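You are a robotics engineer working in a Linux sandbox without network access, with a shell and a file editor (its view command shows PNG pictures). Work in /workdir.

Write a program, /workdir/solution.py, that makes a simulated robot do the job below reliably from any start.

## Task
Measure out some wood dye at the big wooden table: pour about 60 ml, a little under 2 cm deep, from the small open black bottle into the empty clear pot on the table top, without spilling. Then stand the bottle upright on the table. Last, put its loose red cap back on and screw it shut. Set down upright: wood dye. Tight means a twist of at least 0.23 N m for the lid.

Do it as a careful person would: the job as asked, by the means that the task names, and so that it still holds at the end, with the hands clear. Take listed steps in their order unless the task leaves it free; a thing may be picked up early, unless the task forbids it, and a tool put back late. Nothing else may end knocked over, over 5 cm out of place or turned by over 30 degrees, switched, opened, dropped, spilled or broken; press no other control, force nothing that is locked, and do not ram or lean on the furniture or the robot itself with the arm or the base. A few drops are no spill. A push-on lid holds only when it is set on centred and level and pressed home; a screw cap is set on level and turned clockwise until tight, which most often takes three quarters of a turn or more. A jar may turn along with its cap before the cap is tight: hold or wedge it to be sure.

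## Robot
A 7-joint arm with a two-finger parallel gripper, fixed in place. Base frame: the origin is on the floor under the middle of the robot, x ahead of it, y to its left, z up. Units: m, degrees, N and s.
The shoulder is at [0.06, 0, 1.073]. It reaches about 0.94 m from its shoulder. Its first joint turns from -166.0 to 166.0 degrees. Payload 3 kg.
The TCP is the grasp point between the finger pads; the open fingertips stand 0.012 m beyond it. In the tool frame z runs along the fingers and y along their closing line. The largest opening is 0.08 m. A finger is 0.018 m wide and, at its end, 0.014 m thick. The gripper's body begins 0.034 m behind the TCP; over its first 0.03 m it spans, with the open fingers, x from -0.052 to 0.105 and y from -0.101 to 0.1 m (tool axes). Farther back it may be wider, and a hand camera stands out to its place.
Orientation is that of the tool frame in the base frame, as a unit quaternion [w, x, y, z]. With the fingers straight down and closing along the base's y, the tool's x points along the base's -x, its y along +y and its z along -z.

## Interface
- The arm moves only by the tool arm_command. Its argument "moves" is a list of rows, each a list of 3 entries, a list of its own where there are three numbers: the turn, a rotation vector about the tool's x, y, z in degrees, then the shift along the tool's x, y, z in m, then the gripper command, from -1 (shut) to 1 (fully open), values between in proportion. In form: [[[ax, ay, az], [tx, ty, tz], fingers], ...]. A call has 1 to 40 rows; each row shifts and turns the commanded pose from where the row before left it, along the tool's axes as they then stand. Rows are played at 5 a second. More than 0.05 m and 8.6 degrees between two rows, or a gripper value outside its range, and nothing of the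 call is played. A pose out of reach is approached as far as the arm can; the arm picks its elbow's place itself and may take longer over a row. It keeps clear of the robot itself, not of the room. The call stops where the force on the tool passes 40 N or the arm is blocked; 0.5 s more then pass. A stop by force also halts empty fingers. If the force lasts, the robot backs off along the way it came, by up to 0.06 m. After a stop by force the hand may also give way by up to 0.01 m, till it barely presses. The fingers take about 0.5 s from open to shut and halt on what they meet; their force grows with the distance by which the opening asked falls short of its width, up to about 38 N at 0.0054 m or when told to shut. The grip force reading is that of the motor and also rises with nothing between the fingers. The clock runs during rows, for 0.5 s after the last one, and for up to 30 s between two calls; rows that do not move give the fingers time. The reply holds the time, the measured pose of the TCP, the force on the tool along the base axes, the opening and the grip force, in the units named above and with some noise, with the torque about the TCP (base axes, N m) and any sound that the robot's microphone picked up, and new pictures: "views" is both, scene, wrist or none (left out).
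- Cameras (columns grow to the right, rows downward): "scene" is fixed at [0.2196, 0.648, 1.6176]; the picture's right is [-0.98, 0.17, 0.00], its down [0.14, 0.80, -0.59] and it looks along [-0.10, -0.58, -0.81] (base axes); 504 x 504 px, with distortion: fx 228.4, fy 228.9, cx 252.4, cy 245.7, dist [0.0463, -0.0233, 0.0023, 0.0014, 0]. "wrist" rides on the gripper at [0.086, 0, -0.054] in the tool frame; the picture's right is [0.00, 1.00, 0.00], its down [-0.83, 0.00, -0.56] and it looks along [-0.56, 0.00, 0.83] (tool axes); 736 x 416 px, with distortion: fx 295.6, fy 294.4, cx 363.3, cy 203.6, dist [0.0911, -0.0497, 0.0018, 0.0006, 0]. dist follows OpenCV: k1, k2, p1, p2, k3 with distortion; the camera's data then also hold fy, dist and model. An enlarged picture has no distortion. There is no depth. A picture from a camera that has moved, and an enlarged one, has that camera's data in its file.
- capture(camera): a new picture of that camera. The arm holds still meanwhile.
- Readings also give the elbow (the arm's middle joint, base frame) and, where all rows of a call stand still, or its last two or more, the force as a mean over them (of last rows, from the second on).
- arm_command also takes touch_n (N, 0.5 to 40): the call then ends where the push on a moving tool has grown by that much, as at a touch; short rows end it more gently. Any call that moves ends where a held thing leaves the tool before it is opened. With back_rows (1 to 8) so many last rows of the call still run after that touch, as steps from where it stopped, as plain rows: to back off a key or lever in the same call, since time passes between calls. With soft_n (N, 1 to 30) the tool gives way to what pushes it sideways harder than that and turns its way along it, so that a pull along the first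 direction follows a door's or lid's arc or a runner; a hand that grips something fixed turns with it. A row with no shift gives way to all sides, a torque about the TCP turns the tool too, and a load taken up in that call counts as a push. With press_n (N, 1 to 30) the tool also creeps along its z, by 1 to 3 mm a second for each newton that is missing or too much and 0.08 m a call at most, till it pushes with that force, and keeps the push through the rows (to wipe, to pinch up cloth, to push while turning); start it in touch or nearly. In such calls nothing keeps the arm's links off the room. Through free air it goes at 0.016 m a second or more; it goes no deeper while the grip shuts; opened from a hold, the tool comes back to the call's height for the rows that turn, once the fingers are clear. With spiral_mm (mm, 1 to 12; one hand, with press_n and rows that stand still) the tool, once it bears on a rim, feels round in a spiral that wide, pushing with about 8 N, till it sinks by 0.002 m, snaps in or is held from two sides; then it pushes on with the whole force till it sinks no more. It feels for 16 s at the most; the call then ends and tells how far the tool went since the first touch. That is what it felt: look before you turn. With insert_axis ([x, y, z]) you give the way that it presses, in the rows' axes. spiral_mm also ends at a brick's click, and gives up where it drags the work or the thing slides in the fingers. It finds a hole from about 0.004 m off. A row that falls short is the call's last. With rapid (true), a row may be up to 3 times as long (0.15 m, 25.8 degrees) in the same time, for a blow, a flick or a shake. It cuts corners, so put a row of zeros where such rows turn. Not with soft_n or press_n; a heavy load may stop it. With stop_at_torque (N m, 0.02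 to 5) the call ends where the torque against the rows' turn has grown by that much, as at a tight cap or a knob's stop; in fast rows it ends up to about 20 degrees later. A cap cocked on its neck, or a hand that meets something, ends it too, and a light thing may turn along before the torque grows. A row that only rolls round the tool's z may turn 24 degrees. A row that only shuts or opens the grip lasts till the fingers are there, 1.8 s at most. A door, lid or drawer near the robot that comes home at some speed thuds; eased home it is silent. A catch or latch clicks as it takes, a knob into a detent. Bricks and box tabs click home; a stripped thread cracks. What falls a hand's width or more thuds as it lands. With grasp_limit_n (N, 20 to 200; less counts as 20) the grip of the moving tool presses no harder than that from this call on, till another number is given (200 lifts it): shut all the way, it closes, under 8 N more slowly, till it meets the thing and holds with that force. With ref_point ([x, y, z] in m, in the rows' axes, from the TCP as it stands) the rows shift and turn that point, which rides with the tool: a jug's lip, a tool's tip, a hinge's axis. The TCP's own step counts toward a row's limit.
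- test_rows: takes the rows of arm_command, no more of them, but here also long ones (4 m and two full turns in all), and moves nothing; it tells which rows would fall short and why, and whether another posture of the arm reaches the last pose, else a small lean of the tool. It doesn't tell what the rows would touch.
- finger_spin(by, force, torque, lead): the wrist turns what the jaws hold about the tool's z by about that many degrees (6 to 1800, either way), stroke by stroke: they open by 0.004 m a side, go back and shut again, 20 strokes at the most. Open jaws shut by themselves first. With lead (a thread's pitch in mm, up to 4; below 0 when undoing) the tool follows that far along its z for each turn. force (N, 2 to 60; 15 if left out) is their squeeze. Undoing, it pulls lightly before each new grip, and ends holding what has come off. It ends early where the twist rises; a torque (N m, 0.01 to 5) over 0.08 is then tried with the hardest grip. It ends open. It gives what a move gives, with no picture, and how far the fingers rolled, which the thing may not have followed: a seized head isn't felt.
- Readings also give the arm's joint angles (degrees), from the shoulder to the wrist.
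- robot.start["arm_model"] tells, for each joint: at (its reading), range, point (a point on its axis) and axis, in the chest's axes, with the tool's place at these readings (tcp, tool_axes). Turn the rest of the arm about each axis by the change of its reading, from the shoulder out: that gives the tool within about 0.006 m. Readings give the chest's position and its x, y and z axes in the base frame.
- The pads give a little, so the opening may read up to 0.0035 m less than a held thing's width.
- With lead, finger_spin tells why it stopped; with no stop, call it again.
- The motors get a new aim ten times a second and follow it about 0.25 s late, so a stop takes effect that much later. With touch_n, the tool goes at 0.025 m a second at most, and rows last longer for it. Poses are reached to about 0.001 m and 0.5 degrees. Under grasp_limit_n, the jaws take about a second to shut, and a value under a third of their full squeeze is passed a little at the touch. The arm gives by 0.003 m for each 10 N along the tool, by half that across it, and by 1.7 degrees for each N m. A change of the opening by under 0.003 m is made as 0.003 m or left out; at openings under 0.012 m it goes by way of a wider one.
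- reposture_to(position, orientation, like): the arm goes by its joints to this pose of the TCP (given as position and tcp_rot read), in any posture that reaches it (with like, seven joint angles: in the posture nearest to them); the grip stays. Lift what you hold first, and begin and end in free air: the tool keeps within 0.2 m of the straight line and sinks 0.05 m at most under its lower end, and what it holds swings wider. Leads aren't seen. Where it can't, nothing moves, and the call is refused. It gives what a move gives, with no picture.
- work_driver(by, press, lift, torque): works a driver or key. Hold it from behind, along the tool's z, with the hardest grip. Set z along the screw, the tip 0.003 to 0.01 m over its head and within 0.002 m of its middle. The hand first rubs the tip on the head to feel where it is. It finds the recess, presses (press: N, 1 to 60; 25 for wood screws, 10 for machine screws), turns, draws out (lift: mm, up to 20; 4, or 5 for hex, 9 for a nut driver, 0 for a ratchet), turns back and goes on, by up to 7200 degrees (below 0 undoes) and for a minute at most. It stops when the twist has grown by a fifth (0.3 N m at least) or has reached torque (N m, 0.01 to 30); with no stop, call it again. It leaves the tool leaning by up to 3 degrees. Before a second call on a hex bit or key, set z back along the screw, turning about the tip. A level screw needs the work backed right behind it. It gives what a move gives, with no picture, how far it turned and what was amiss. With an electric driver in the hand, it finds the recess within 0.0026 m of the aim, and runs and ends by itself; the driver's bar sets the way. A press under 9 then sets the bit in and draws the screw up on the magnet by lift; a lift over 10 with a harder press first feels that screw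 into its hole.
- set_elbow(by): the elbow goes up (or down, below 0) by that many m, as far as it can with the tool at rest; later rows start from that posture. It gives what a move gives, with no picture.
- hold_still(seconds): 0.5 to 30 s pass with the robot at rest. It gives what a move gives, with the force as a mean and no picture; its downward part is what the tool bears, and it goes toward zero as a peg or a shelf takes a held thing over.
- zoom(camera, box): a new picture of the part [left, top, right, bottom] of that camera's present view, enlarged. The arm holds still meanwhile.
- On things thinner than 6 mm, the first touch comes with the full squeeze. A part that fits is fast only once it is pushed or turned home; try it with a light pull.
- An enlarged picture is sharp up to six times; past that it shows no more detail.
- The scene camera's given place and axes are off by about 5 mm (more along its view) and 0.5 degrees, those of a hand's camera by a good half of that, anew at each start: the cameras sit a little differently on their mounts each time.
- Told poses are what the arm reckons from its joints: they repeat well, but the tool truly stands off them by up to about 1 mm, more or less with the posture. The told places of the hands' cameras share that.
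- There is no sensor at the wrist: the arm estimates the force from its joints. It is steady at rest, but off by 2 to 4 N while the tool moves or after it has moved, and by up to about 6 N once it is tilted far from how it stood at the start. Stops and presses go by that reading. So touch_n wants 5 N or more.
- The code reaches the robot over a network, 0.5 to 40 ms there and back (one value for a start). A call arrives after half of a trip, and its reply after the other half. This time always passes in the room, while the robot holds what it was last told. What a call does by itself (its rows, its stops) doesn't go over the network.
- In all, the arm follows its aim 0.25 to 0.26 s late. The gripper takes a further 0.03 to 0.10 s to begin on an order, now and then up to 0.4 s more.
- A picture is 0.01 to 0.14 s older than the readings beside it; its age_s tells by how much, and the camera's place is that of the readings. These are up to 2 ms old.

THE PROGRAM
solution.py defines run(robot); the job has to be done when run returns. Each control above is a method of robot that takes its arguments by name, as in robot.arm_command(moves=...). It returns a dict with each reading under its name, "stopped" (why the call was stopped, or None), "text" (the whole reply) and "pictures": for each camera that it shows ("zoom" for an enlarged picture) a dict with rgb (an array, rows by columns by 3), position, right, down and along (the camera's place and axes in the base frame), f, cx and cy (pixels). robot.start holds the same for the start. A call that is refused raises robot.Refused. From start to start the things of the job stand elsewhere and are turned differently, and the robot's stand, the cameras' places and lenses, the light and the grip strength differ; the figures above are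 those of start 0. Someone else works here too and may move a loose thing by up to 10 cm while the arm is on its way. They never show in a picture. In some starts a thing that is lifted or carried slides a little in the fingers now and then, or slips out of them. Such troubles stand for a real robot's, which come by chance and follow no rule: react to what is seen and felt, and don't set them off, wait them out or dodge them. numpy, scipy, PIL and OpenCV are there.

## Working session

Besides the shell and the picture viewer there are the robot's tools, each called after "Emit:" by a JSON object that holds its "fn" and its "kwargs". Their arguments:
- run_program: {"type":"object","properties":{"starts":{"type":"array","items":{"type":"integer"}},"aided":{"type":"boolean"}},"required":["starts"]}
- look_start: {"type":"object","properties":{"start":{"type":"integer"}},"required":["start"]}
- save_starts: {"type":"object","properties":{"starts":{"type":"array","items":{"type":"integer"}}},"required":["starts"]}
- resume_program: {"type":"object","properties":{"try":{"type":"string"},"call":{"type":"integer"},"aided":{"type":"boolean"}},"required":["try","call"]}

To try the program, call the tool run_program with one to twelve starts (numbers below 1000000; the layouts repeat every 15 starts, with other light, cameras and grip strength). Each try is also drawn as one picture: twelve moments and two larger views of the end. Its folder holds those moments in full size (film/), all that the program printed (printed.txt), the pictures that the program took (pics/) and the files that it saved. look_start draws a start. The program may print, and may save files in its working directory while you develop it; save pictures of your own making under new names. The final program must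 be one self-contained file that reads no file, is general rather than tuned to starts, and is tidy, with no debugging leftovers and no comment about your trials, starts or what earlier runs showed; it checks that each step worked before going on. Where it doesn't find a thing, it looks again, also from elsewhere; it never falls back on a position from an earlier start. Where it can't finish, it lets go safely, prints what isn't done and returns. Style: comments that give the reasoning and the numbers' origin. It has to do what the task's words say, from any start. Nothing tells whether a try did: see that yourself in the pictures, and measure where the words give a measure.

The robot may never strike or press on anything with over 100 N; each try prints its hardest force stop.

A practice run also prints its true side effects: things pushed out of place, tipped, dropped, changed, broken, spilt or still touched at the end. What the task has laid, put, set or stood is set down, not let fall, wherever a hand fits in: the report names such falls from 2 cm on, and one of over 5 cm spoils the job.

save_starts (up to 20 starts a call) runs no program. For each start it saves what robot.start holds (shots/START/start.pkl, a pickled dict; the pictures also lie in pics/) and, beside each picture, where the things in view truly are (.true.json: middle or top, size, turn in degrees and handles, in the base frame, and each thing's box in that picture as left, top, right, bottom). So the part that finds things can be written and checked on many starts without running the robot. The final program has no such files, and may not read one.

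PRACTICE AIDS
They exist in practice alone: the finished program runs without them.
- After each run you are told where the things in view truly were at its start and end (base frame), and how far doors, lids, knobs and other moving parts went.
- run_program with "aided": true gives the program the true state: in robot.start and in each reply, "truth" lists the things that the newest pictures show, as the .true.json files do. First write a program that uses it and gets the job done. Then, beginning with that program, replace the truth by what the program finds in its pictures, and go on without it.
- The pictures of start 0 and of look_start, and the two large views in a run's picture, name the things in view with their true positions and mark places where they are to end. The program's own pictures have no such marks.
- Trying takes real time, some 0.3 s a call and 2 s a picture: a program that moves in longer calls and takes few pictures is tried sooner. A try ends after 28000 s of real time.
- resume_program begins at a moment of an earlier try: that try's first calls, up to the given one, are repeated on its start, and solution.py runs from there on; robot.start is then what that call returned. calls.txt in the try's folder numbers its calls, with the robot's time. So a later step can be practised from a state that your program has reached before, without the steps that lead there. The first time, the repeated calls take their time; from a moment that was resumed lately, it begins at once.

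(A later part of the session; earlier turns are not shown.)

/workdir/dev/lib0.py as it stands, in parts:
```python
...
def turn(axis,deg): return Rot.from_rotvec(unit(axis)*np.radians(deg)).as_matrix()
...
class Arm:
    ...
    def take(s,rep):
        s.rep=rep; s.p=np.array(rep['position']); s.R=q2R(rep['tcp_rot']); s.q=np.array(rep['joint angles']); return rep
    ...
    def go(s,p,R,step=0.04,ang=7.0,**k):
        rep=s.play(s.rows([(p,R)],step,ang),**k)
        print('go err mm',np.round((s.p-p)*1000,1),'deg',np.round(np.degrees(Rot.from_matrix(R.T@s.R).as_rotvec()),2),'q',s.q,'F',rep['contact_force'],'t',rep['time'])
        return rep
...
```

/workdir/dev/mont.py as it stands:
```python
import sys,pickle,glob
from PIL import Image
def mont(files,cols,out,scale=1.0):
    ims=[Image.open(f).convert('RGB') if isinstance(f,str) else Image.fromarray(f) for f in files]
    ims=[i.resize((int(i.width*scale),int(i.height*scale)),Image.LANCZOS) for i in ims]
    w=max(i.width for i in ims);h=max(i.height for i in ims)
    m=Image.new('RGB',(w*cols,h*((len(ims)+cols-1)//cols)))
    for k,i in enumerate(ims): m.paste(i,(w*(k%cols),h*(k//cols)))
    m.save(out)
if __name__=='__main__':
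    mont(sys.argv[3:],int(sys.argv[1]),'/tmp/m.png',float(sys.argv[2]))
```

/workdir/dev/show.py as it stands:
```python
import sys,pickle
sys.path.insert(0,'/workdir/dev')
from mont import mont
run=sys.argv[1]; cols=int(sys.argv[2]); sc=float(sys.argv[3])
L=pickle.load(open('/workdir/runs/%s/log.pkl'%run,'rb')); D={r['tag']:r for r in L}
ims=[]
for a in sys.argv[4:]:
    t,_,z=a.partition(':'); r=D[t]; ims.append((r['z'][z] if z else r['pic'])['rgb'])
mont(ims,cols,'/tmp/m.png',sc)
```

Emit:
{"fn": "run_program", "kwargs": {"starts": [2,3,4,5,6,27], "aided": true}}

```text
start 2: the program ran to its end; ended at 163 s after 134 calls; force stops 0; side effects: none; picture: runs/013_start2/film.png
truly, at the start (base frame, m): wood dye bottle middle [0.517, 0.538, 0.944], turned -65.0 degrees; odds pot middle [0.675, 0.302, 0.912], turned -172.0 degrees; main table top [0.932, 0.458, 0.87], turned -45.0 degrees; rag middle [0.32, 0.668, 0.872], its own corners [[0.27, 0.77, 0.871], [0.209, 0.681, 0.871], [0.373, 0.571, 0.871], [0.421, 0.664, 0.871]], 100% lying open
truly, at the end (base frame, m): wood dye bottle middle [0.444, 0.541, 0.944], turned -116.0 degrees; odds pot middle [0.675, 0.302, 0.912], turned -172.0 degrees; main table top [0.932, 0.458, 0.87], turned -45.0 degrees; lid middle [0.444, 0.541, 1.014], turned -178.0 degrees; release spray can middle [0.615, 0.474, 0.945], turned -165.0 degrees; rag middle [0.451, 0.734, 0.895], its own corners [[0.482, 0.701, 0.871], [0.349, 0.681, 0.878], [0.413, 0.668, 0.924], [0.574, 0.723, 0.876]], 16% lying open; rag middle [0.32, 0.668, 0.872], its own corners [[0.27, 0.77, 0.871], [0.209, 0.681, 0.871], [0.373, 0.571, 0.871], [0.421, 0.664, 0.871]], 100% lying open; rag middle [0.633, 0.644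, 0.892], its own corners [[0.694, 0.589, 0.871], [0.57, 0.551, 0.871], [0.57, 0.648, 0.878], [0.719, 0.646, 0.877]], 23% lying open; work cap middle [0.56, 0.841, 1.076]; round file middle [0.852, 0.569, 0.884], turned -50.0 degrees; sanding block middle [0.82, 0.453, 0.886], turned -40.0 degrees; rusty steel bar middle [0.785, 0.347, 0.876], turned -65.0 degrees
truly, parts that move: bench vice jaw slides from -14 (shut) to 36 (open) mm: 0 at the start, 0 to 0 on the way, 0 at the end; bench vice screw turns from -1260 (shut) to 3240 (open) degrees: 0 at the start, 0 to 0 on the way, 0 at the end
solution.py:174: RuntimeWarning: invalid value encountered in arccos
  t=A.T['wood dye bottle']; d=A.R.T@(b()-A.p)*1000; tl=float(np.degrees(np.arccos(A.R[2,0])))
grip 0.0584 28.5
lift2 in tool [-6. -0.  2.] tilt 0 0 q [  30   14   30  115 -126   59  -45]
set [0.00019055 0.00068138 0.        ] [1.5, 0.7, -0.2]
cap grip 0.0347 29.4
cap in tool [-1.  1.  6.] 0
j7 -186.8
cap in tool [-2. -1.  7.] 0 bottle [0.444 0.536 0.944]
touch [0.4443 0.5361 1.0323]
press 1.032 15.0 -0.02 rel 175.0 | run 1.0212 15.2 0.04 rel 4.0 | run 1.0207 30.7 0.02 rel 329.0 | more 1.0201 33.3 -0.04 rel 318.0 | jerk 1.02 33.8 0.09 rel 298.0 | open 1.0199 1.5 0.06 rel 298.0 |

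start 3: the program ran to its end; ended at 29 s after 42 calls; force stops 0; side effects: none; picture: runs/013_start3/film.png
truly, at the start (base frame, m): wood dye bottle middle [0.458, 0.477, 0.944], turned -177.0 degrees; odds pot middle [0.61, 0.265, 0.912], turned -18.0 degrees; main table top [0.896, 0.423, 0.87], turned -45.0 degrees
truly, at the end (base frame, m): wood dye bottle middle [0.455, 0.48, 0.944], turned -180.0 degrees; odds pot middle [0.61, 0.265, 0.912], turned -18.0 degrees; main table top [0.896, 0.423, 0.87], turned -45.0 degrees; release spray can middle [0.58, 0.439, 0.945], turned -165.0 degrees; lid middle [0.495, 0.396, 0.878], turned -135.0 degrees; rag middle [0.597, 0.609, 0.892], its own corners [[0.659, 0.553, 0.871], [0.535, 0.515, 0.871], [0.535, 0.612, 0.878], [0.684, 0.611, 0.877]], 23% lying open; rag middle [0.416, 0.699, 0.895], its own corners [[0.447, 0.665, 0.871], [0.314, 0.646, 0.878], [0.378, 0.633, 0.924], [0.539, 0.688, 0.876]], 16% lying open; rag middle [0.284, 0.633, 0.872], its own corners [[0.235, 0.734, 0.871], [0.174, 0.646, 0.871], [0.338, 0.535, 0.871], [0.386, 0.628, 0.871]], 100% lying open; work cap middle [0.525, 0.805, 1.076]; sanding block middle [0.785, 0.417, 0.886], turned -40.0 degrees; round file middle [0.817, 0.534, 0.884], turned -50.0 degrees; rusty steel bar middle [0.749, 0.311, 0.876], turned -65.0 degrees; bench vice jaw middle [0.488, 0.872, 1.006], slid to 0.0 (shut -0.014, open 0.036)
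truly, parts that move: bench vice jaw slides from -14 (shut) to 36 (open) mm: 0 at the start, 0 to 0 on the way, 0 at the end
solution.py:174: RuntimeWarning: invalid value encountered in arccos
  t=A.T['wood dye bottle']; d=A.R.T@(b()-A.p)*1000; tl=float(np.degrees(np.arccos(A.R[2,0])))
grip 0.0581 38.2
STOP stopped in row 5: the held thing left the tool; the commanded pose is now the measured one 29.0
OFF [ -0.3  -0.2 -89.9] [-0.1 -0.  -0.1] [  25.5   11.7   36.8  133.5 -129.8   70.   -32.6] 29.0
lift2 in tool [-96.  -4.   0.] tilt 0 0 q [  26   12   37  134 -130   70  -33]
LOST

start 4: the program ran to its end; ended at 159 s after 134 calls; force stops 0; side effects: none; picture: runs/013_start4/film.png
truly, at the start (base frame, m): wood dye bottle middle [0.426, 0.376, 0.944], turned 113.0 degrees; odds pot middle [0.623, 0.202, 0.912], turned -12.0 degrees; main table top [0.896, 0.352, 0.87], turned -45.0 degrees; lid middle [0.495, 0.325, 0.878], turned -135.0 degrees; release spray can middle [0.58, 0.368, 0.945], turned -165.0 degrees
truly, at the end (base frame, m): wood dye bottle middle [0.419, 0.44, 0.944], turned 86.0 degrees; odds pot middle [0.623, 0.202, 0.912], turned -12.0 degrees; main table top [0.896, 0.352, 0.87], turned -45.0 degrees; lid middle [0.419, 0.44, 1.014], turned -178.0 degrees; release spray can middle [0.58, 0.368, 0.945], turned -165.0 degrees; rag middle [0.416, 0.628, 0.895], its own corners [[0.447, 0.594, 0.871], [0.314, 0.575, 0.878], [0.378, 0.562, 0.924], [0.539, 0.617, 0.876]], 16% lying open; rag middle [0.285, 0.562, 0.872], its own corners [[0.235, 0.663, 0.871], [0.174, 0.575, 0.871], [0.338, 0.465, 0.871], [0.386, 0.558, 0.871]], 100% lying open; rag middle [0.597, 0.538, 0.892], its own corners [[0.659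, 0.483, 0.871], [0.535, 0.444, 0.871], [0.535, 0.541, 0.878], [0.684, 0.54, 0.877]], 23% lying open; work cap middle [0.525, 0.735, 1.076]; bench vice jaw middle [0.489, 0.801, 1.006], slid to 0.0 (shut -0.014, open 0.036); round file middle [0.817, 0.463, 0.884], turned -50.0 degrees; sanding block middle [0.785, 0.346, 0.886], turned -40.0 degrees; rusty steel bar middle [0.75, 0.24, 0.876], turned -65.0 degrees
truly, parts that move: bench vice jaw slides from -14 (shut) to 36 (open) mm: 0 at the start, 0 to 0 on the way, 0 at the end; bench vice screw turns from -1260 (shut) to 3240 (open) degrees: 0 at the start, 0 to 0 on the way, 0 at the end
grip 0.0581 27.4
lift2 in tool [-6.  0.  1.] tilt 0 0 q [  16  -20   40  147 -118   50  -33]
lev82 in tool [-8. -0.  3.] tilt 0 0 q [   6   18   44  155 -104   99  -15]
lev88 in tool [-9.  0.  3.] tilt 0 0 q [   5   18   45  155 -104  100  -15]
set [6.26253470e-04 6.93506849e-05 2.00000000e-03] [-1.6, -2.4, 3.0]
cap grip 0.0349 28.1
cap in tool [-0. -0.  7.] 0
j7 -195.0
cap in tool [-0.  0.  7.] 0 bottle [0.409 0.43  0.944]
touch [0.4087 0.4302 1.0235]
press 1.0234 13.2 0.07 rel 351.0 | run 1.0209 13.0 -0.03 rel 129.0 | run 1.0202 26.8 0.07 rel 99.0 | more 1.0188 35.0 0.11 rel 96.0 | jerk 1.0184 35.5 0.16 rel 96.0 | open 1.0185 1.2 0.04 rel 96.0 |

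start 5: the program ran to its end; ended at 158 s after 134 calls; force stops 0; side effects: none; picture: runs/013_start5/film.png
truly, at the start (base frame, m): wood dye bottle middle [0.434, 0.451, 0.944], turned 23.0 degrees; odds pot middle [0.616, 0.261, 0.912], turned -37.0 degrees; main table top [0.896, 0.423, 0.87], turned -45.0 degrees; lid middle [0.495, 0.396, 0.878], turned -135.0 degrees; release spray can middle [0.58, 0.439, 0.945], turned -165.0 degrees
truly, at the end (base frame, m): wood dye bottle middle [0.411, 0.503, 0.944], turned -7.0 degrees; odds pot middle [0.616, 0.261, 0.912], turned -37.0 degrees; main table top [0.896, 0.423, 0.87], turned -45.0 degrees; lid middle [0.411, 0.503, 1.014], turned -174.0 degrees; release spray can middle [0.58, 0.439, 0.945], turned -165.0 degrees; rag middle [0.416, 0.699, 0.895], its own corners [[0.447, 0.665, 0.871], [0.314, 0.646, 0.878], [0.378, 0.633, 0.924], [0.539, 0.688, 0.876]], 16% lying open; rag middle [0.284, 0.633, 0.872], its own corners [[0.235, 0.734, 0.871], [0.174, 0.646, 0.871], [0.338, 0.535, 0.871], [0.386, 0.628, 0.871]], 100% lying open; rag middle [0.597, 0.609, 0.892], its own corners [[0.659, 0.553, 0.871], [0.535, 0.515, 0.871], [0.535, 0.612, 0.878], [0.684, 0.611, 0.877]], 23% lying open; work cap middle [0.525, 0.805, 1.076]; bench vice jaw middle [0.488, 0.872, 1.006], slid to 0.0 (shut -0.014, open 0.036); round file middle [0.817, 0.534, 0.884], turned -50.0 degrees; sanding block middle [0.785, 0.417, 0.886], turned -40.0 degrees; rusty steel bar middle [0.749, 0.311, 0.876], turned -65.0 degrees
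truly, parts that move: bench vice jaw slides from -14 (shut) to 36 (open) mm: 0 at the start, 0 to 0 on the way, 0 at the end; bench vice screw turns from -1260 (shut) to 3240 (open) degrees: 0 at the start, 0 to 0 on the way, 0 at the end
grip 0.0587 27.2
lift2 in tool [-6.  0.  2.] tilt 0 0 q [  21   -7   39  137 -122   55  -36]
solution.py:174: RuntimeWarning: invalid value encountered in arccos
  t=A.T['wood dye bottle']; d=A.R.T@(b()-A.p)*1000; tl=float(np.degrees(np.arccos(A.R[2,0])))
set [ 0.00078071 -0.00019126 -0.0005    ] [-4.5, -1.5, 6.4]
cap grip 0.0347 26.9
cap in tool [ 0. -0.  7.] 0
j7 -189.8
cap in tool [-0.  0.  7.] 0 bottle [0.408 0.5   0.944]
touch [0.408  0.5013 1.0236]
press 1.0235 13.5 0.03 rel 88.0 | run 1.0209 14.0 0.0 rel 229.0 | run 1.02 28.9 0.12 rel 196.0 | more 1.0193 35.7 0.26 rel 193.0 | jerk 1.019 32.5 0.28 rel 192.0 | open 1.0178 0.3 0.24 rel 193.0 |

start 6: the program ran to its end; ended at 164 s after 134 calls; force stops 0; side effects: none; picture: runs/013_start6/film.png
truly, at the start (base frame, m): wood dye bottle middle [0.385, 0.489, 0.944], turned -164.0 degrees; odds pot middle [0.61, 0.272, 0.912], turned -38.0 degrees; main table top [0.896, 0.422, 0.87], turned -45.0 degrees; rag middle [0.285, 0.633, 0.872], its own corners [[0.235, 0.734, 0.871], [0.174, 0.646, 0.871], [0.338, 0.535, 0.871], [0.386, 0.628, 0.871]], 100% lying open; rag middle [0.416, 0.699, 0.895], its own corners [[0.447, 0.665, 0.871], [0.314, 0.646, 0.878], [0.378, 0.633, 0.924], [0.539, 0.688, 0.876]], 16% lying open; lid middle [0.495, 0.396, 0.878], turned -135.0 degrees; release spray can middle [0.58, 0.438, 0.945], turned -165.0 degrees; work cap middle [0.525, 0.805, 1.076]
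truly, at the end (base frame, m): wood dye bottle middle [0.412, 0.501, 0.944], turned 157.0 degrees; odds pot middle [0.61, 0.272, 0.912], turned -38.0 degrees; main table top [0.896, 0.422, 0.87], turned -45.0 degrees; lid middle [0.412, 0.501, 1.014], turned -175.0 degrees; release spray can middle [0.58, 0.438, 0.945], turned -165.0 degrees; rag middle [0.416, 0.699, 0.895], its own corners [[0.447, 0.665, 0.871], [0.314, 0.646, 0.878], [0.378, 0.633, 0.924], [0.539, 0.688, 0.876]], 16% lying open; rag middle [0.285, 0.633, 0.872], its own corners [[0.235, 0.734, 0.871], [0.174, 0.646, 0.871], [0.338, 0.535, 0.871], [0.386, 0.628, 0.871]], 100% lying open; rag middle [0.597, 0.608, 0.892], its own corners [[0.659, 0.553, 0.871], [0.535, 0.515, 0.871], [0.535, 0.612, 0.878], [0.684, 0.611, 0.877]], 23% lying open; work cap middle [0.525, 0.805, 1.076]; bench vice jaw middle [0.489, 0.872, 1.006], slid to 0.0 (shut -0.014, open 0.036); round file middle [0.817, 0.534, 0.884], turned -50.0 degrees; sanding block middle [0.785, 0.417, 0.886], turned -40.0 degrees; rusty steel bar middle [0.75, 0.311, 0.876], turned -65.0 degrees
truly, parts that move: bench vice jaw slides from -14 (shut) to 36 (open) mm: 0 at the start, 0 to 0 on the way, 0 at the end; bench vice screw turns from -1260 (shut) to 3240 (open) degrees: 0 at the start, 0 to 0 on the way, 0 at the end
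grip 0.0588 42.9
lift2 in tool [-6.  0.  2.] tilt 0 0 q [  28   -7   39  137 -122   55  -36]
set [0.00018135 0.00020698 0.        ] [-1.8, 2.8, -0.1]
cap grip 0.0347 43.7
cap in tool [-0. -1.  7.] 0
j7 -190.8
cap in tool [-1.  1.  7.] 0 bottle [0.409 0.5   0.944]
touch [0.409  0.5003 1.0328]
press 1.0238 16.4 0.02 rel 282.0 | run 1.0213 16.8 0.06 rel 59.0 | run 1.021 29.6 -0.02 rel 31.0 | more 1.0209 33.9 0.11 rel 28.0 | jerk 1.0207 34.8 0.26 rel 28.0 | open 1.0202 0.4 0.08 rel 28.0 |

start 27: the program ran to its end; ended at 162 s after 134 calls; force stops 0; side effects: none; picture: runs/013_start27/film.png
truly, at the start (base frame, m): wood dye bottle middle [0.68, 0.092, 0.944], turned 169.0 degrees; odds pot middle [0.61, -0.162, 0.912], turned -113.0 degrees; main table top [0.932, -0.285, 0.87], turned -90.0 degrees
truly, at the end (base frame, m): wood dye bottle middle [0.648, 0.115, 0.944], turned 137.0 degrees; odds pot middle [0.61, -0.162, 0.912], turned -113.0 degrees; main table top [0.932, -0.285, 0.87], turned -90.0 degrees; lid middle [0.648, 0.115, 1.014], turned 141.0 degrees; release spray can middle [0.72, -0.05, 0.945], turned 150.0 degrees; rag middle [0.788, 0.25, 0.895], its own corners [[0.786, 0.204, 0.871], [0.678, 0.285, 0.878], [0.715, 0.23, 0.924], [0.867, 0.155, 0.876]], 16% lying open; rag middle [0.649, 0.296, 0.872], its own corners [[0.685, 0.403, 0.871], [0.58, 0.384, 0.871], [0.617, 0.19, 0.871], [0.717, 0.222, 0.871]], 100% lying open; rag middle [0.853, 0.058, 0.892], its own corners [[0.857, -0.025, 0.871], [0.743, 0.036, 0.871], [0.811, 0.105, 0.878], [0.915, -0.002, 0.877]], 23% lying open; work cap middle [0.941, 0.248, 1.076]; bench vice jaw middle [0.962, 0.321, 1.006], slid to 0.0 (shut -0.014, open 0.036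); round file middle [0.955, -0.15, 0.884], turned -95.0 degrees; sanding block middle [0.85, -0.21, 0.886], turned -85.0 degrees; rusty steel bar middle [0.75, -0.26, 0.876], turned -110.0 degrees
truly, parts that move: bench vice jaw slides from -14 (shut) to 36 (open) mm: 0 at the start, 0 to 0 on the way, 0 at the end; bench vice screw turns from -1260 (shut) to 3240 (open) degrees: 0 at the start, 0 to 0 on the way, 0 at the end
grip 0.0576 21.6
lift2 in tool [-6.  0.  2.] tilt 0 0 q [ -16    1   34  130 -124   58  -39]
solution.py:174: RuntimeWarning: invalid value encountered in arccos
  t=A.T['wood dye bottle']; d=A.R.T@(b()-A.p)*1000; tl=float(np.degrees(np.arccos(A.R[2,0])))
set [9.29600100e-04 9.21859901e-05 1.00000000e-04] [4.8, -2.3, -6.4]
cap grip 0.0349 21.7
cap in tool [-1. -0.  6.] 0
j7 -193.3
cap in tool [-1. -0.  6.] 0 bottle [0.643 0.115 0.944]
touch [0.6431 0.1152 1.0229]
press 1.0229 13.7 0.02 rel 259.0 | run 1.0205 15.5 0.03 rel 38.0 | run 1.0189 29.9 0.01 rel 9.0 | more 1.0188 34.2 0.27 rel 4.0 | jerk 1.0174 12.4 -0.02 rel 4.0 | open 1.0165 -1.8 -0.13 rel 4.0 |
```

```bash
cd /workdir; tail -12 runs/013_start6/calls.txt | cut -c1-170; tail -9 runs/013_start3/calls.txt | cut -c1-200; python3 dev/show.py 013_start3 4 0.55 at shut lift lift2
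```

```text
123 145.5 s capture
124 145.5 s zoom
125 148.1 s arm_command
126 149.8 s arm_command
127 155.9 s arm_command
128 158.9 s arm_command
129 160.7 s arm_command
130 161.6 s arm_command
131 163.0 s arm_command
132 164.3 s arm_command
133 164.3 s capture
134 164.4 s zoom
34 23.6 s capture
35 24.9 s arm_command
36 24.9 s capture
37 26.4 s arm_command
38 26.4 s capture
39 27.7 s arm_command
40 27.8 s capture
41 29.0 s arm_command
42 29.0 s capture
```

View /tmp/m.png

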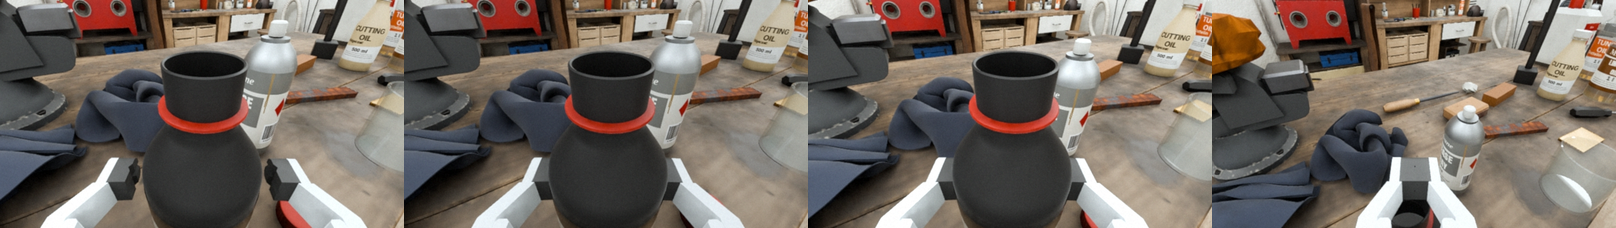

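```bash
cd /workdir; cat > dev/e11.py <<'E'
Z=[0,0,0]
def run(robot):
    def P(tag,r):
        T={t['name']:t for t in r.get('truth',[]) if t['name']!='lid' or abs(t['size'][0]-0.036)<0.001}
        s=''
        if 'lid' in T and 'wood dye bottle' in T: s='B %s rel %s'%(T['wood dye bottle']['yaw'],(T['lid']['yaw']-T['wood dye bottle']['yaw'])%360)
        print(tag,r['position'][2],r['contact_force'],r['moment'],r['joint angles'][6],s,(r['stopped'] or '')[:90]); return r
    def M(tag,rows,**k): return P(tag,robot.arm_command(moves=rows,**k))
    H=lambda s=1.0:P('  hold',robot.hold_still(seconds=s))
    print([t for t in robot.start.get('truth',[]) if t['name'] in('lid','wood dye bottle')])
    H();H();H(4)
    r=M('ramp',[[[0,0,1],[0,0,0.001],-1]]*8,views='wrist'); H()
    for k in range(3):
        r=M('ramp',[[[0,0,2],[0,0,(35-r['contact_force'][2])*0.0005/4],-1]]*4,views='wrist'); r=H()
    H(4);H(4)
    for thr in [0.15,0.2,0.25,0.3,0.35]:
        M('back',[[[0,0,-0.8],Z,-1]]); H()
        M('thr %s'%thr,[[[0,0,1.5],Z,-1]]*6,stop_at_torque=thr,views='wrist'); r=H(); 
        if r['contact_force'][2]<33: M('re',[[Z,[0,0,(35-r['contact_force'][2])*0.0005/4],-1]]*4)
    M('open',[[Z,Z,0.5]]);H();H()
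    M('up',[[Z,[0,0,-0.02],0.5]]*2);H()
    for k in range(3): M('free',[[[0,0,-2],Z,0.5]]*4);H();M('free',[[[0,0,2],Z,0.5]]*4);H()
E
cat dev/lib0.py dev/e11.py > solution.py
```

```text
(no output)
```

Emit:
{"fn": "resume_program", "kwargs": {"try": "013_start6", "call": 127, "aided": true}}

```text
start 6: the program ran to its end; ended at 244 s after 54 calls; force stops 0; side effects: none; picture: runs/014_start6/film.png
truly, at the start (base frame, m): wood dye bottle middle [0.385, 0.489, 0.944], turned -164.0 degrees; odds pot middle [0.61, 0.272, 0.912], turned -38.0 degrees; main table top [0.896, 0.422, 0.87], turned -45.0 degrees; rag middle [0.285, 0.633, 0.872], its own corners [[0.235, 0.734, 0.871], [0.174, 0.646, 0.871], [0.338, 0.535, 0.871], [0.386, 0.628, 0.871]], 100% lying open; rag middle [0.416, 0.699, 0.895], its own corners [[0.447, 0.665, 0.871], [0.314, 0.646, 0.878], [0.378, 0.633, 0.924], [0.539, 0.688, 0.876]], 16% lying open; lid middle [0.495, 0.396, 0.878], turned -135.0 degrees; release spray can middle [0.58, 0.438, 0.945], turned -165.0 degrees; work cap middle [0.525, 0.805, 1.076]
truly, at the end (base frame, m): wood dye bottle middle [0.417, 0.509, 0.944], turned 170.0 degrees; odds pot middle [0.61, 0.272, 0.912], turned -38.0 degrees; main table top [0.896, 0.422, 0.87], turned -45.0 degrees; lid middle [0.417, 0.509, 1.014], turned -163.0 degrees; release spray can middle [0.58, 0.438, 0.945], turned -165.0 degrees; rag middle [0.416, 0.699, 0.895], its own corners [[0.447, 0.665, 0.871], [0.314, 0.646, 0.878], [0.378, 0.633, 0.924], [0.539, 0.688, 0.876]], 16% lying open; rag middle [0.285, 0.633, 0.872], its own corners [[0.235, 0.734, 0.871], [0.174, 0.646, 0.871], [0.338, 0.535, 0.871], [0.386, 0.628, 0.871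]], 100% lying open; rag middle [0.597, 0.608, 0.892], its own corners [[0.659, 0.553, 0.871], [0.535, 0.515, 0.871], [0.535, 0.612, 0.878], [0.684, 0.611, 0.877]], 23% lying open; work cap middle [0.525, 0.805, 1.076]; bench vice jaw middle [0.489, 0.872, 1.006], slid to 0.0 (shut -0.014, open 0.036); round file middle [0.817, 0.534, 0.884], turned -50.0 degrees; sanding block middle [0.785, 0.417, 0.886], turned -40.0 degrees; rusty steel bar middle [0.75, 0.311, 0.876], turned -65.0 degrees; bench vice screw middle [0.417, 0.944, 0.954], turned to 0.0 degrees (shut -1260.0, open 3240.0)
truly, parts that move: bench vice jaw slides from -14 (shut) to 36 (open) mm: 0 at the start, 0 to 0 on the way, 0 at the end; bench vice screw turns from -1260 (shut) to 3240 (open) degrees: 0 at the start, 0 to 0 on the way, 0 at the end
.9] [0.19, -0.01, -0.16] 62.7 B -168.0 rel 28.0 
re 1.0209 [-2.5, -6.0, 30.6] [-0.18, 0.2, -0.16] 62.8 B -168.0 rel 28.0 
back 1.021 [-3.0, -6.0, 30.0] [-0.26, 0.02, -0.11] 62.2 B -167.0 rel 27.0 
  hold 1.0206 [-3.1, -5.4, 29.6] [-0.24, 0.02, -0.06] 62.1 B -167.0 rel 28.0 
thr 0.25 1.0208 [1.8, -1.2, 3.2] [0.04, 0.03, -0.21] 69.7 B -175.0 rel 28.0 stopped in row 6: the torque grew by the amount asked; the commanded pose is now the measu
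  hold 1.0208 [1.7, -0.9, 2.9] [0.15, 0.05, -0.2] 69.7 B -175.0 rel 28.0 
re 1.0207 [-2.3, -3.7, 31.7] [-0.3, 0.2, -0.17] 69.8 B -175.0 rel 28.0 
back 1.0207 [-1.9, -3.5, 31.2] [-0.21, 0.22, -0.23] 69.5 B -174.0 rel 28.0 
  hold 1.0207 [-1.5, -3.3, 31.1] [-0.21, 0.2, -0.16] 69.4 B -174.0 rel 28.0 
thr 0.3 1.0206 [0.6, -0.8, 30.7] [-0.07, 0.03, -0.01] 77.8 B 178.0 rel 27.0 
  hold 1.0206 [0.7, -0.9, 30.7] [-0.06, 0.04, -0.11] 78.0 B 177.0 rel 28.0 
re 1.0205 [0.2, -2.6, 34.3] [-0.09, 0.12, -0.11] 78.2 B 177.0 rel 28.0 
back 1.0205 [0.0, -2.5, 34.5] [-0.19, 0.14, -0.23] 77.9 B 177.0 rel 28.0 
  hold 1.0205 [0.0, -2.5, 34.5] [-0.19, 0.14, -0.12] 77.6 B 178.0 rel 27.0 
thr 0.35 1.0204 [3.1, -1.6, 33.5] [-0.35, -0.03, 0.13] 86.0 B 170.0 rel 27.0 
  hold 1.0204 [2.2, -1.3, 34.5] [-0.39, 0.07, 0.05] 86.4 B 170.0 rel 27.0 
open 1.0204 [0.3, 0.1, 0.5] [0.16, 0.08, -0.12] 86.4 B 170.0 rel 27.0 
  hold 1.0206 [0.3, 0.1, 0.5] [0.16, 0.08, -0.13] 86.4 B 170.0 rel 27.0 
  hold 1.0206 [0.3, 0.2, 0.5] [0.16, 0.08, -0.13] 86.4 B 170.0 rel 27.0 
up 1.0425 [0.8, 0.2, -0.3] [0.12, 0.14, -0.32] 85.7 B 170.0 rel 27.0 
  hold 1.0424 [0.7, 0.1, -0.4] [0.14, 0.09, -0.27] 85.7 B 170.0 rel 27.0 
free 1.0422 [0.7, -0.4, -0.7] [0.12, 0.23, -0.11] 77.7 B 170.0 rel 27.0 
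  hold 1.0422 [0.7, -0.4, -0.7] [0.13, 0.23, -0.11] 77.8 B 170.0 rel 27.0 
free 1.0421 [0.5, -1.1, 0.5] [0.2, -0.1, -0.12] 85.4 B 170.0 rel 27.0 
  hold 1.0421 [0.5, -1.0, 0.5] [0.18, -0.09, -0.11] 85.3 B 170.0 rel 27.0 
free 1.0421 [0.8, 0.4, 0.3] [0.12, 0.06, -0.18] 77.6 B 170.0 rel 27.0 
  hold 1.0422 [0.8, 0.6, 0.3] [0.11, 0.06, -0.17] 77.7 B 170.0 rel 27.0 
free 1.0419 [1.3, -0.5, 0.1] [0.2, 0.16, -0.12] 85.6 B 170.0 rel 27.0 
  hold 1.0417 [1.2, -0.5, 0.0] [0.2, 0.16, -0.12] 85.6 B 170.0 rel 27.0 
free 1.0416 [0.9, -1.1, 0.7] [0.27, 0.17, -0.21] 77.5 B 170.0 rel 27.0 
  hold 1.0415 [0.9, -1.1, 0.7] [0.27, 0.16, -0.2] 77.5 B 170.0 rel 27.0 
free 1.0417 [0.8, -1.2, 0.1] [0.24, 0.14, 0.0] 85.6 B 170.0 rel 27.0 
  hold 1.0417 [0.8, -1.2, 0.2] [0.24, 0.15, 0.01] 85.5 B 170.0 rel 27.0
```

```bash
cd /workdir; head -c 4200 runs/014_start6/printed.txt
```

```text
[{'name': 'wood dye bottle', 'centre': [0.409, 0.5, 0.944], 'size': [0.06, 0.06, 0.148], 'yaw': -167.0, 'tilt': 0, 'foot_top_z': [0.87, 1.018]}, {'name': 'lid', 'centre': [0.41, 0.5, 1.014], 'size': [0.036, 0.036, 0.016], 'yaw': -108.0, 'tilt': 0, 'foot_top_z': [1.006, 1.022]}]
  hold 1.0213 [-1.4, -1.6, 15.9] [0.11, 0.04, 0.06] 29.7 B -167.0 rel 59.0 
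  hold 1.0213 [-1.3, -1.4, 15.8] [0.12, 0.03, 0.06] 29.7 B -167.0 rel 59.0 
  hold 1.0212 [-1.0, -0.9, 15.7] [0.14, -0.01, 0.06] 29.7 B -167.0 rel 59.0 
ramp 1.0212 [0.1, -3.0, 27.0] [-0.05, 0.22, -0.11] 38.0 B -167.0 rel 51.0 
  hold 1.0212 [-1.0, -2.2, 28.2] [-0.12, -0.02, -0.09] 37.9 B -167.0 rel 51.0 
ramp 1.0211 [-0.3, -3.1, 33.8] [0.03, 0.02, 0.03] 45.8 B -167.0 rel 43.0 
  hold 1.0211 [-0.1, -2.9, 33.6] [0.04, 0.03, 0.01] 45.8 B -167.0 rel 43.0 
ramp 1.0209 [-0.6, -2.8, 36.1] [-0.23, 0.06, 0.05] 53.6 B -167.0 rel 36.0 
  hold 1.0209 [-0.5, -2.6, 36.4] [-0.22, 0.04, -0.01] 53.7 B -167.0 rel 35.0 
ramp 1.0208 [-0.5, -2.2, 34.8] [-0.23, 0.05, 0.04] 61.5 B -168.0 rel 29.0 
  hold 1.0207 [0.6, -2.0, 34.7] [-0.21, 0.02, -0.08] 61.8 B -169.0 rel 29.0 
  hold 1.0207 [0.6, -1.8, 34.7] [-0.19, 0.03, -0.13] 61.9 B -169.0 rel 29.0 
  hold 1.0207 [0.7, -1.6, 34.6] [-0.18, 0.04, -0.14] 61.9 B -169.0 rel 29.0 
back 1.0207 [1.0, -2.1, 34.7] [-0.08, 0.02, -0.27] 61.7 B -169.0 rel 29.0 
  hold 1.0207 [0.9, -2.3, 34.7] [-0.06, 0.02, -0.19] 61.3 B -168.0 rel 29.0 
thr 0.15 1.0209 [1.0, 0.3, 2.9] [-0.07, -0.12, -0.17] 62.2 B -168.0 rel 28.0 stopped in row 3: the torque grew by the amount asked; the commanded pose is now the measu
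  hold 1.0209 [0.7, 0.4, 3.2] [-0.06, -0.1, -0.17] 62.2 B -168.0 rel 28.0 
re 1.0207 [-2.9, -4.9, 30.1] [-0.46, 0.21, -0.21] 62.4 B -168.0 rel 28.0 
back 1.0207 [-2.4, -3.7, 30.6] [-0.25, 0.14, -0.36] 61.6 B -167.0 rel 28.0 
  hold 1.0207 [-2.2, -3.2, 30.6] [-0.25, 0.13, -0.28] 61.4 B -167.0 rel 28.0 
thr 0.2 1.0207 [0.7, -0.6, 4.2] [0.19, 0.0, -0.15] 62.7 B -168.0 rel 28.0 stopped in row 3: the torque grew by the amount asked; the commanded pose is now the measu
  hold 1.0207 [0.8, -0.6, 3.9] [0.19, -0.01, -0.16] 62.7 B -168.0 rel 28.0 
re 1.0209 [-2.5, -6.0, 30.6] [-0.18, 0.2, -0.16] 62.8 B -168.0 rel 28.0 
back 1.021 [-3.0, -6.0, 30.0] [-0.26, 0.02, -0.11] 62.2 B -167.0 rel 27.0 
  hold 1.0206 [-3.1, -5.4, 29.6] [-0.24, 0.02, -0.06] 62.1 B -167.0 rel 28.0 
thr 0.25 1.0208 [1.8, -1.2, 3.2] [0.04, 0.03, -0.21] 69.7 B -175.0 rel 28.0 stopped in row 6: the torque grew by the amount asked; the commanded pose is now the measu
  hold 1.0208 [1.7, -0.9, 2.9] [0.15, 0.05, -0.2] 69.7 B -175.0 rel 28.0 
re 1.0207 [-2.3, -3.7, 31.7] [-0.3, 0.2, -0.17] 69.8 B -175.0 rel 28.0 
back 1.0207 [-1.9, -3.5, 31.2] [-0.21, 0.22, -0.23] 69.5 B -174.0 rel 28.0 
  hold 1.0207 [-1.5, -3.3, 31.1] [-0.21, 0.2, -0.16] 69.4 B -174.0 rel 28.0 
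thr 0.3 1.0206 [0.6, -0.8, 30.7] [-0.07, 0.03, -0.01] 77.8 B 178.0 rel 27.0 
  hold 1.0206 [0.7, -0.9, 30.7] [-0.06, 0.04, -0.11] 78.0 B 177.0 rel 28.0 
re 1.0205 [0.2, -2.6, 34.3] [-0.09, 0.12, -0.11] 78.2 B 177.0 rel 28.0 
back 1.0205 [0.0, -2.5, 34.5] [-0.19, 0.14, -0.23] 77.9 B 177.0 rel 28.0 
  hold 1.0205 [0.0, -2.5, 34.5] [-0.19, 0.14, -0.12] 77.6 B 178.0 rel 27.0 
thr 0.35 1.0204 [3.1, -1.6, 33.5] [-0.35, -0.03, 0.13] 86.0 B 170.0 rel 27.0 
  hold 1.0204 [2.2, -1.3, 34.5] [-0.39, 0.07, 0.05] 86.4 B 170.0 rel 27.0 
open 1.0204 [0.3, 0.1, 0.5] [0.16, 0.08, -0.12] 86.4 B 170.0 rel 27.0 
  hold 1.0206 [0.3, 0.1, 0.5] [0.16, 0.08, -0.13] 86.4 B 170.0 rel 27.0 
  hold 1.0206 [0.3, 0.2, 0.5] [0.16, 0.08, -0.13] 86.4 B 170.0 rel 27.0 
up 1.0425 [0.8, 0.2, -0.3] [0.12, 0.14, -0.32] 85.7 B 170.0 rel 27.0 
  hold 1.0424 [0.7, 0.1, -0.4] [0.14, 0.09, -0.27] 85.7 B 170.0 rel 27.0 
free 1.0422 [0.7, -0.4, -0.7] [0.12, 0.23, -0.11] 77.7 B 170.0 rel 27.0 
  hold 1.0422 [0.7, -0.4, -0.7] [0.13, 0.23, -0.11] 77.8 B 170.0 rel 27.0 
free 1.0421 [0.5, -1.1, 0.5] [0.2, -0.1, -0.12] 85.4 B 170.0 rel 27.0 
  hold 1.0421 [0.5, -1.0, 0.5] [0.18, -0.09, -0.11] 85.3 B 170.0 rel 27.0 
free 1.0421 [0.8, 0.4, 0.3] [0.12, 0.06, -0.18] 77.6 B 170.0 rel 27.0 
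  hold 1.0422 [0.8, 0.6, 0.3] [0.11, 0.06, -0.17] 77.7 B 170.0 rel 27.0 
free 1.0419 [1.3, -0.5, 0.1] [0.2, 0.16, -0.12
```

```bash
cd /workdir; cat > dev/e11.py <<'E'
Z=[0,0,0]
def run(robot):
    def rel():
        r=robot.capture(camera='wrist')
        T={t['name']:t for t in r.get('truth',[]) if t['name']!='lid' or abs(t['size'][0]-0.036)<0.001}
        return (T['lid']['yaw']-T['wood dye bottle']['yaw'])%360
    M=lambda rows,**k:robot.arm_command(moves=rows,**k)
    def setp(F,g=-1):
        for i in range(4):
            r=robot.hold_still(seconds=0.5); d=F-r['contact_force'][2]
            if abs(d)<1.5: break
            M([[Z,[0,0,d*0.00028/4],g]]*4)
        return r
    def regrip():
        r=robot.hold_still(seconds=0.5)
        M([[Z,[0,0,-r['contact_force'][2]*0.0003/3],-1]]*3); M([[Z,Z,0.3]])
        d=r['joint angles'][6]+195; n=int(d/20)+1
        M([[[0,0,-d/n],Z,0.3]]*n); M([[Z,Z,-1]])
    for F in [10,18,26,35]:
        regrip(); setp(F); out=[]
        M([[[0,0,3],Z,-1]]*8)
        for rows in [[2]*4,[6]*2,[12],[20],[1]*6]*3:
            setp(F); r=M([[[0,0,a],Z,-1] for a in rows]); robot.hold_still(seconds=3); h=robot.hold_still(seconds=1)
            out.append((rows[0],round(r['moment'][2]-h['moment'][2],2),round(h['joint angles'][6]-r['joint angles'][6],1),round(r['contact_force'][2])))
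        print(F,'rel',rel(),sorted(out))
E
cat dev/lib0.py dev/e11.py > solution.py
```

```text
(no output)
```

Emit:
{"fn": "resume_program", "kwargs": {"try": "013_start6", "call": 127, "aided": true}}

```text
start 6: the program ran to its end; ended at 704 s after 333 calls; force stops 0; side effects: bottle is still touched; bottle/cap is still touched; picture: runs/015_start6/film.png
truly, at the start (base frame, m): wood dye bottle middle [0.385, 0.489, 0.944], turned -164.0 degrees; odds pot middle [0.61, 0.272, 0.912], turned -38.0 degrees; main table top [0.896, 0.422, 0.87], turned -45.0 degrees; rag middle [0.285, 0.633, 0.872], its own corners [[0.235, 0.734, 0.871], [0.174, 0.646, 0.871], [0.338, 0.535, 0.871], [0.386, 0.628, 0.871]], 100% lying open; rag middle [0.416, 0.699, 0.895], its own corners [[0.447, 0.665, 0.871], [0.314, 0.646, 0.878], [0.378, 0.633, 0.924], [0.539, 0.688, 0.876]], 16% lying open; lid middle [0.495, 0.396, 0.878], turned -135.0 degrees; release spray can middle [0.58, 0.438, 0.945], turned -165.0 degrees; work cap middle [0.525, 0.805, 1.076]
truly, at the end (base frame, m): wood dye bottle middle [0.411, 0.502, 0.944], turned 158.0 degrees; main table top [0.896, 0.422, 0.87], turned -45.0 degrees; lid middle [0.411, 0.502, 1.014], turned -176.0 degrees; release spray can middle [0.58, 0.438, 0.945], turned -165.0 degrees; rag middle [0.285, 0.633, 0.872], its own corners [[0.235, 0.734, 0.871], [0.174, 0.646, 0.871], [0.338, 0.535, 0.871], [0.386, 0.628, 0.871]], 100% lying open; rag middle [0.416, 0.699, 0.895], its own corners [[0.447, 0.665, 0.871], [0.314, 0.646, 0.878], [0.378, 0.633, 0.924], [0.539, 0.688, 0.876]], 16% lying open; rag middle [0.597, 0.608, 0.892], its own corners [[0.659, 0.553, 0.871], [0.535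, 0.515, 0.871], [0.535, 0.612, 0.878], [0.684, 0.611, 0.877]], 23% lying open; work cap middle [0.525, 0.805, 1.076]; bench vice jaw middle [0.489, 0.872, 1.006], slid to 0.0 (shut -0.014, open 0.036); round file middle [0.817, 0.534, 0.884], turned -50.0 degrees; sanding block middle [0.785, 0.417, 0.886], turned -40.0 degrees; rusty steel bar middle [0.75, 0.311, 0.876], turned -65.0 degrees; bench vice screw middle [0.417, 0.944, 0.954], turned to 0.0 degrees (shut -1260.0, open 3240.0)
truly, parts that move: bench vice jaw slides from -14 (shut) to 36 (open) mm: 0 at the start, 0 to 0 on the way, 0 at the end; bench vice screw turns from -1260 (shut) to 3240 (open) degrees: 0 at the start, 0 to 0 on the way, 0 at the end
10 rel 37.0 [(1, 0.03, 0.0, 10), (1, 0.04, 0.0, 9), (1, 0.05, 0.1, 10), (2, 0.03, 0.1, 8), (2, 0.03, 0.1, 10), (2, 0.05, 0.1, 10), (6, 0.03, 0.0, 9), (6, 0.03, 0.1, 10), (6, 0.05, 0.1, 9), (12, 0.01, 0.0, 10), (12, 0.03, 0.0, 10), (12, 0.07, 0.2, 10), (20, 0.0, 0.1, 9), (20, 0.03, 0.1, 10), (20, 0.07, 0.1, 10)]
18 rel 33.0 [(1, 0.09, 0.1, 17), (1, 0.09, 0.1, 17), (1, 0.1, 0.2, 18), (2, 0.07, 0.1, 18), (2, 0.1, 0.2, 18), (2, 0.17, 0.2, 18), (6, 0.05, 0.1, 18), (6, 0.06, 0.1, 18), (6, 0.1, 0.2, 17), (12, 0.06, 0.1, 18), (12, 0.07, 0.1, 19), (12, 0.08, 0.2, 17), (20, 0.02, 0.0, 17), (20, 0.04, 0.1, 18), (20, 0.08, 0.0, 17)]
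26 rel 30.0 [(1, 0.14, 0.3, 26), (1, 0.14, 0.4, 26), (1, 0.19, 0.6, 26), (2, 0.15, 0.2, 26), (2, 0.18, 0.4, 25), (2, 0.19, 0.2, 26), (6, 0.12, 0.2, 26), (6, 0.12, 0.2, 26), (6, 0.13, 0.3, 27), (12, 0.1, 0.2, 26), (12, 0.13, 0.2, 26), (12, 0.14, 0.2, 27), (20, 0.1, 0.1, 25), (20, 0.1, 0.2, 24), (20, 0.14, 0.3, 27)]
35 rel 26.0 [(1, 0.15, 0.3, 36), (1, 0.15, 0.4, 35), (1, 0.17, 0.4, 35), (2, 0.14, 0.2, 33), (2, 0.2, 0.3, 33), (2, 0.21, 0.3, 35), (6, 0.1, 0.2, 34), (6, 0.18, 0.2, 35), (6, 0.19, 0.3, 36), (12, 0.12, 0.1, 36), (12, 0.14, 0.2, 34), (12, 0.2, 0.4, 35), (20, 0.09, 0.2, 34), (20, 0.14, 0.2, 36), (20, 0.2, 0.4, 36)]
```

```bash
cd /workdir; cat > dev/e12.py <<'E'
Z=[0,0,0]
def run(robot):
    A=Arm(robot); A.grip=-1
    def rel(tag):
        r=robot.capture(camera='wrist')
        T={t['name']:t for t in r.get('truth',[]) if t['name']!='lid' or abs(t['size'][0]-0.036)<0.001}
        b=T['wood dye bottle']
        print(tag,'total',(282-(T['lid']['yaw']-b['yaw']))%360,'B',b['centre'],b['yaw'],b['tilt'],'tcp',A.rep['position'],A.rep['contact_force'],A.rep['moment'][2],'j7',A.q[6])
    M=lambda rows,**k:A.take(robot.arm_command(moves=rows,**k))
    def setp(F,g=-1):
        for i in range(5):
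            r=A.take(robot.hold_still(seconds=0.5)); d=F-r['contact_force'][2]
            if abs(d)<1.5: break
            M([[Z,[0,0,d*0.00028/4],g]]*4)
        return r
    M([[[0,0,4],Z,-1]]*6); rel('seated')
    M([[Z,[0,0,-0.005],-1]]*7); rel('lifted')
    A.go(np.array([0.31,0.61,A.p[2]]),A.R@turn([0,0,1],-120),step=0.015); rel('over')
    M([[Z,[0,0,0.002],-1]]*25,touch_n=6); rel('down')
    for F in [10,18,26,34]:
        setp(F); r=M([[[0,0,3],Z,-1]]*8); rel('F%d'%F); robot.hold_still(seconds=3); h=robot.hold_still(seconds=1)
        print('   T',round(r['moment'][2]-h['moment'][2],2))
    setp(2); M([[Z,Z,0.5]]); M([[Z,[0,0,-0.03],0.5]]*4); rel('end')
E
cat dev/lib0.py dev/e12.py > solution.py
```

```text
(no output)
```

Emit:
{"fn": "resume_program", "kwargs": {"try": "013_start6", "call": 127, "aided": true}}

```text
start 6: the program ran to its end; ended at 251 s after 70 calls; force stops 3, the hardest at 40 N; side effects: none; picture: runs/016_start6/film.png
truly, at the start (base frame, m): wood dye bottle middle [0.385, 0.489, 0.944], turned -164.0 degrees; odds pot middle [0.61, 0.272, 0.912], turned -38.0 degrees; main table top [0.896, 0.422, 0.87], turned -45.0 degrees; rag middle [0.285, 0.633, 0.872], its own corners [[0.235, 0.734, 0.871], [0.174, 0.646, 0.871], [0.338, 0.535, 0.871], [0.386, 0.628, 0.871]], 100% lying open; rag middle [0.416, 0.699, 0.895], its own corners [[0.447, 0.665, 0.871], [0.314, 0.646, 0.878], [0.378, 0.633, 0.924], [0.539, 0.688, 0.876]], 16% lying open; lid middle [0.495, 0.396, 0.878], turned -135.0 degrees; release spray can middle [0.58, 0.438, 0.945], turned -165.0 degrees; work cap middle [0.525, 0.805, 1.076]
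truly, at the end (base frame, m): wood dye bottle middle [0.309, 0.626, 0.945], turned -142.0 degrees; odds pot middle [0.61, 0.272, 0.912], turned -38.0 degrees; main table top [0.896, 0.422, 0.87], turned -45.0 degrees; lid middle [0.308, 0.626, 1.015], turned -107.0 degrees; rag middle [0.289, 0.639, 0.872], its own corners [[0.245, 0.742, 0.871], [0.181, 0.656, 0.871], [0.335, 0.539, 0.871], [0.385, 0.63, 0.871]], 100% lying open; rag middle [0.416, 0.699, 0.894], its own corners [[0.447, 0.665, 0.871], [0.318, 0.648, 0.872], [0.378, 0.631, 0.923], [0.539, 0.688, 0.876]], 16% lying open; work cap middle [0.525, 0.805, 1.076]; bench vice jaw middle [0.489, 0.872, 1.006], slid to 0.0 (shut -0.014, open 0.036); rag middle [0.597, 0.608, 0.892], its own corners [[0.659, 0.553, 0.871], [0.535, 0.515, 0.871], [0.535, 0.612, 0.878], [0.684, 0.611, 0.877]], 23% lying open; release spray can middle [0.58, 0.438, 0.945], turned -165.0 degrees; bench vice screw middle [0.417, 0.944, 0.954], turned to 0.0 degrees (shut -1260.0, open 3240.0)
truly, parts that move: bench vice jaw slides from -14 (shut) to 36 (open) mm: 0 at the start, 0 to 0 on the way, 0 at the end; bench vice screw turns from -1260 (shut) to 3240 (open) degrees: 0 at the start, 0 to 0 on the way, 0 at the end
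seated total 246.0 B [0.41, 0.5, 0.944] -167.0 0 tcp [0.409, 0.5002, 1.021] [-0.7, -1.1, 13.9] -0.05 j7 53.0
lifted total 246.0 B [0.409, 0.499, 0.971] -168.0 0 tcp [0.4086, 0.4996, 1.0479] [1.3, 0.4, -2.2] -0.27 j7 53.5
go err mm [-0.5  0.1 -0.2] deg [-0.2   0.08 -0.16] q [ 45.8  22.3  25.8  94.1 -10.5  66.  -48.8] F [1.7, -0.8, -1.8] t 163.9
over total 246.0 B [0.31, 0.61, 0.971] -48.0 0 tcp [0.3095, 0.6101, 1.0477] [1.7, -0.8, -1.8] -0.12 j7 -48.8
down total 246.0 B [0.311, 0.61, 0.945] -48.0 0 tcp [0.3101, 0.6103, 1.0225] [1.0, 0.1, 0.4] -0.02 j7 -48.2
F10 total 246.0 B [0.311, 0.61, 0.945] -71.0 0 tcp [0.3102, 0.6095, 1.0221] [0.4, -1.1, 9.7] -0.09 j7 -25.8
   T -0.01
F18 total 247.0 B [0.311, 0.61, 0.945] -94.0 0 tcp [0.3103, 0.611, 1.0218] [0.5, -2.3, 20.7] -0.07 j7 -2.5
   T 0.02
F26 total 248.0 B [0.314, 0.614, 0.946] -115.0 2 tcp [0.3112, 0.6118, 1.0204] [0.5, -0.1, 0.0] 0.03 j7 20.7
   T 0.0
F34 total 248.0 B [0.315, 0.621, 0.945] -139.0 1 tcp [0.314, 0.6203, 1.0193] [0.7, -0.1, 14.8] -0.06 j7 44.9
   T 0.0
end total 247.0 B [0.309, 0.626, 0.945] -142.0 1 tcp [0.311, 0.6144, 1.1375] [0.0, -0.2, -0.5] -0.05 j7 43.9
```

```bash
cd /workdir; cat > dev/x0.py <<'E'
Z=[0,0,0]
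class X:
    def __init__(s,robot,rel0): s.r=robot; s.A=Arm(robot); s.rel0=rel0
    def rel(s,tag):
        A=s.A; r=s.r.capture(camera='wrist')
        T={t['name']:t for t in r.get('truth',[]) if t['name']!='lid' or abs(t['size'][0]-0.036)<0.001}
        b=T['wood dye bottle']; s.B=np.array(b['centre'])
        print(tag,'total',(s.rel0-(T['lid']['yaw']-b['yaw']))%360,'B',b['centre'],b['yaw'],b['tilt'],'tcp',A.rep['position'],A.rep['contact_force'],A.rep['moment'][2],'j7',A.q[6],'gap',A.rep['finger_gap'],(A.rep['stopped'] or '')[:60])
    def M(s,rows,**k): return s.A.take(s.r.arm_command(moves=rows,**k))
    def setp(s,F,g=-1,c=0.00028):
        for i in range(5):
            r=s.A.take(s.r.hold_still(seconds=0.5)); d=F-r['contact_force'][2]
            if abs(d)<1.5: break
            s.M([[Z,[0,0,d*c/4],g]]*4)
        return r
E
cat > dev/e12.py <<'E'
def run(robot):
    x=X(robot,282); M=x.M; A=x.A
    M([[[0,0,4],Z,-1]]*5); x.rel('seated')
    x.setp(1); M([[Z,Z,0.3]]); M([[Z,[0,0,-0.01],0.3]]*2); M([[[0,0,-20],Z,-0.7]]*10); x.rel('above')
    g=-0.7
    M([[Z,[0,0,0.001],g]]*25,touch_n=6); x.rel('down')
    for F in [18,35]:
        x.setp(F,g); r=M([[[0,0,3],Z,g]]*8); x.rel('F%d'%F); robot.hold_still(seconds=3); h=robot.hold_still(seconds=1)
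        print('   T',round(r['moment'][2]-h['moment'][2],2))
    x.setp(1,g); M([[Z,[0,0,-0.002],g]]*2); M([[Z,Z,-1]]); x.rel('ready')
    try:
        r=A.take(robot.work_driver(by=40,press=55,lift=0,torque=0.5)); print(r['text'][:600]); x.rel('driver')
    except robot.Refused as e: print('refused',e)
    M([[Z,[0,0,-0.02],-1]]*4); x.rel('end')
E
cat dev/lib0.py dev/x0.py dev/e12.py > solution.py
```

```text
(no output)
```

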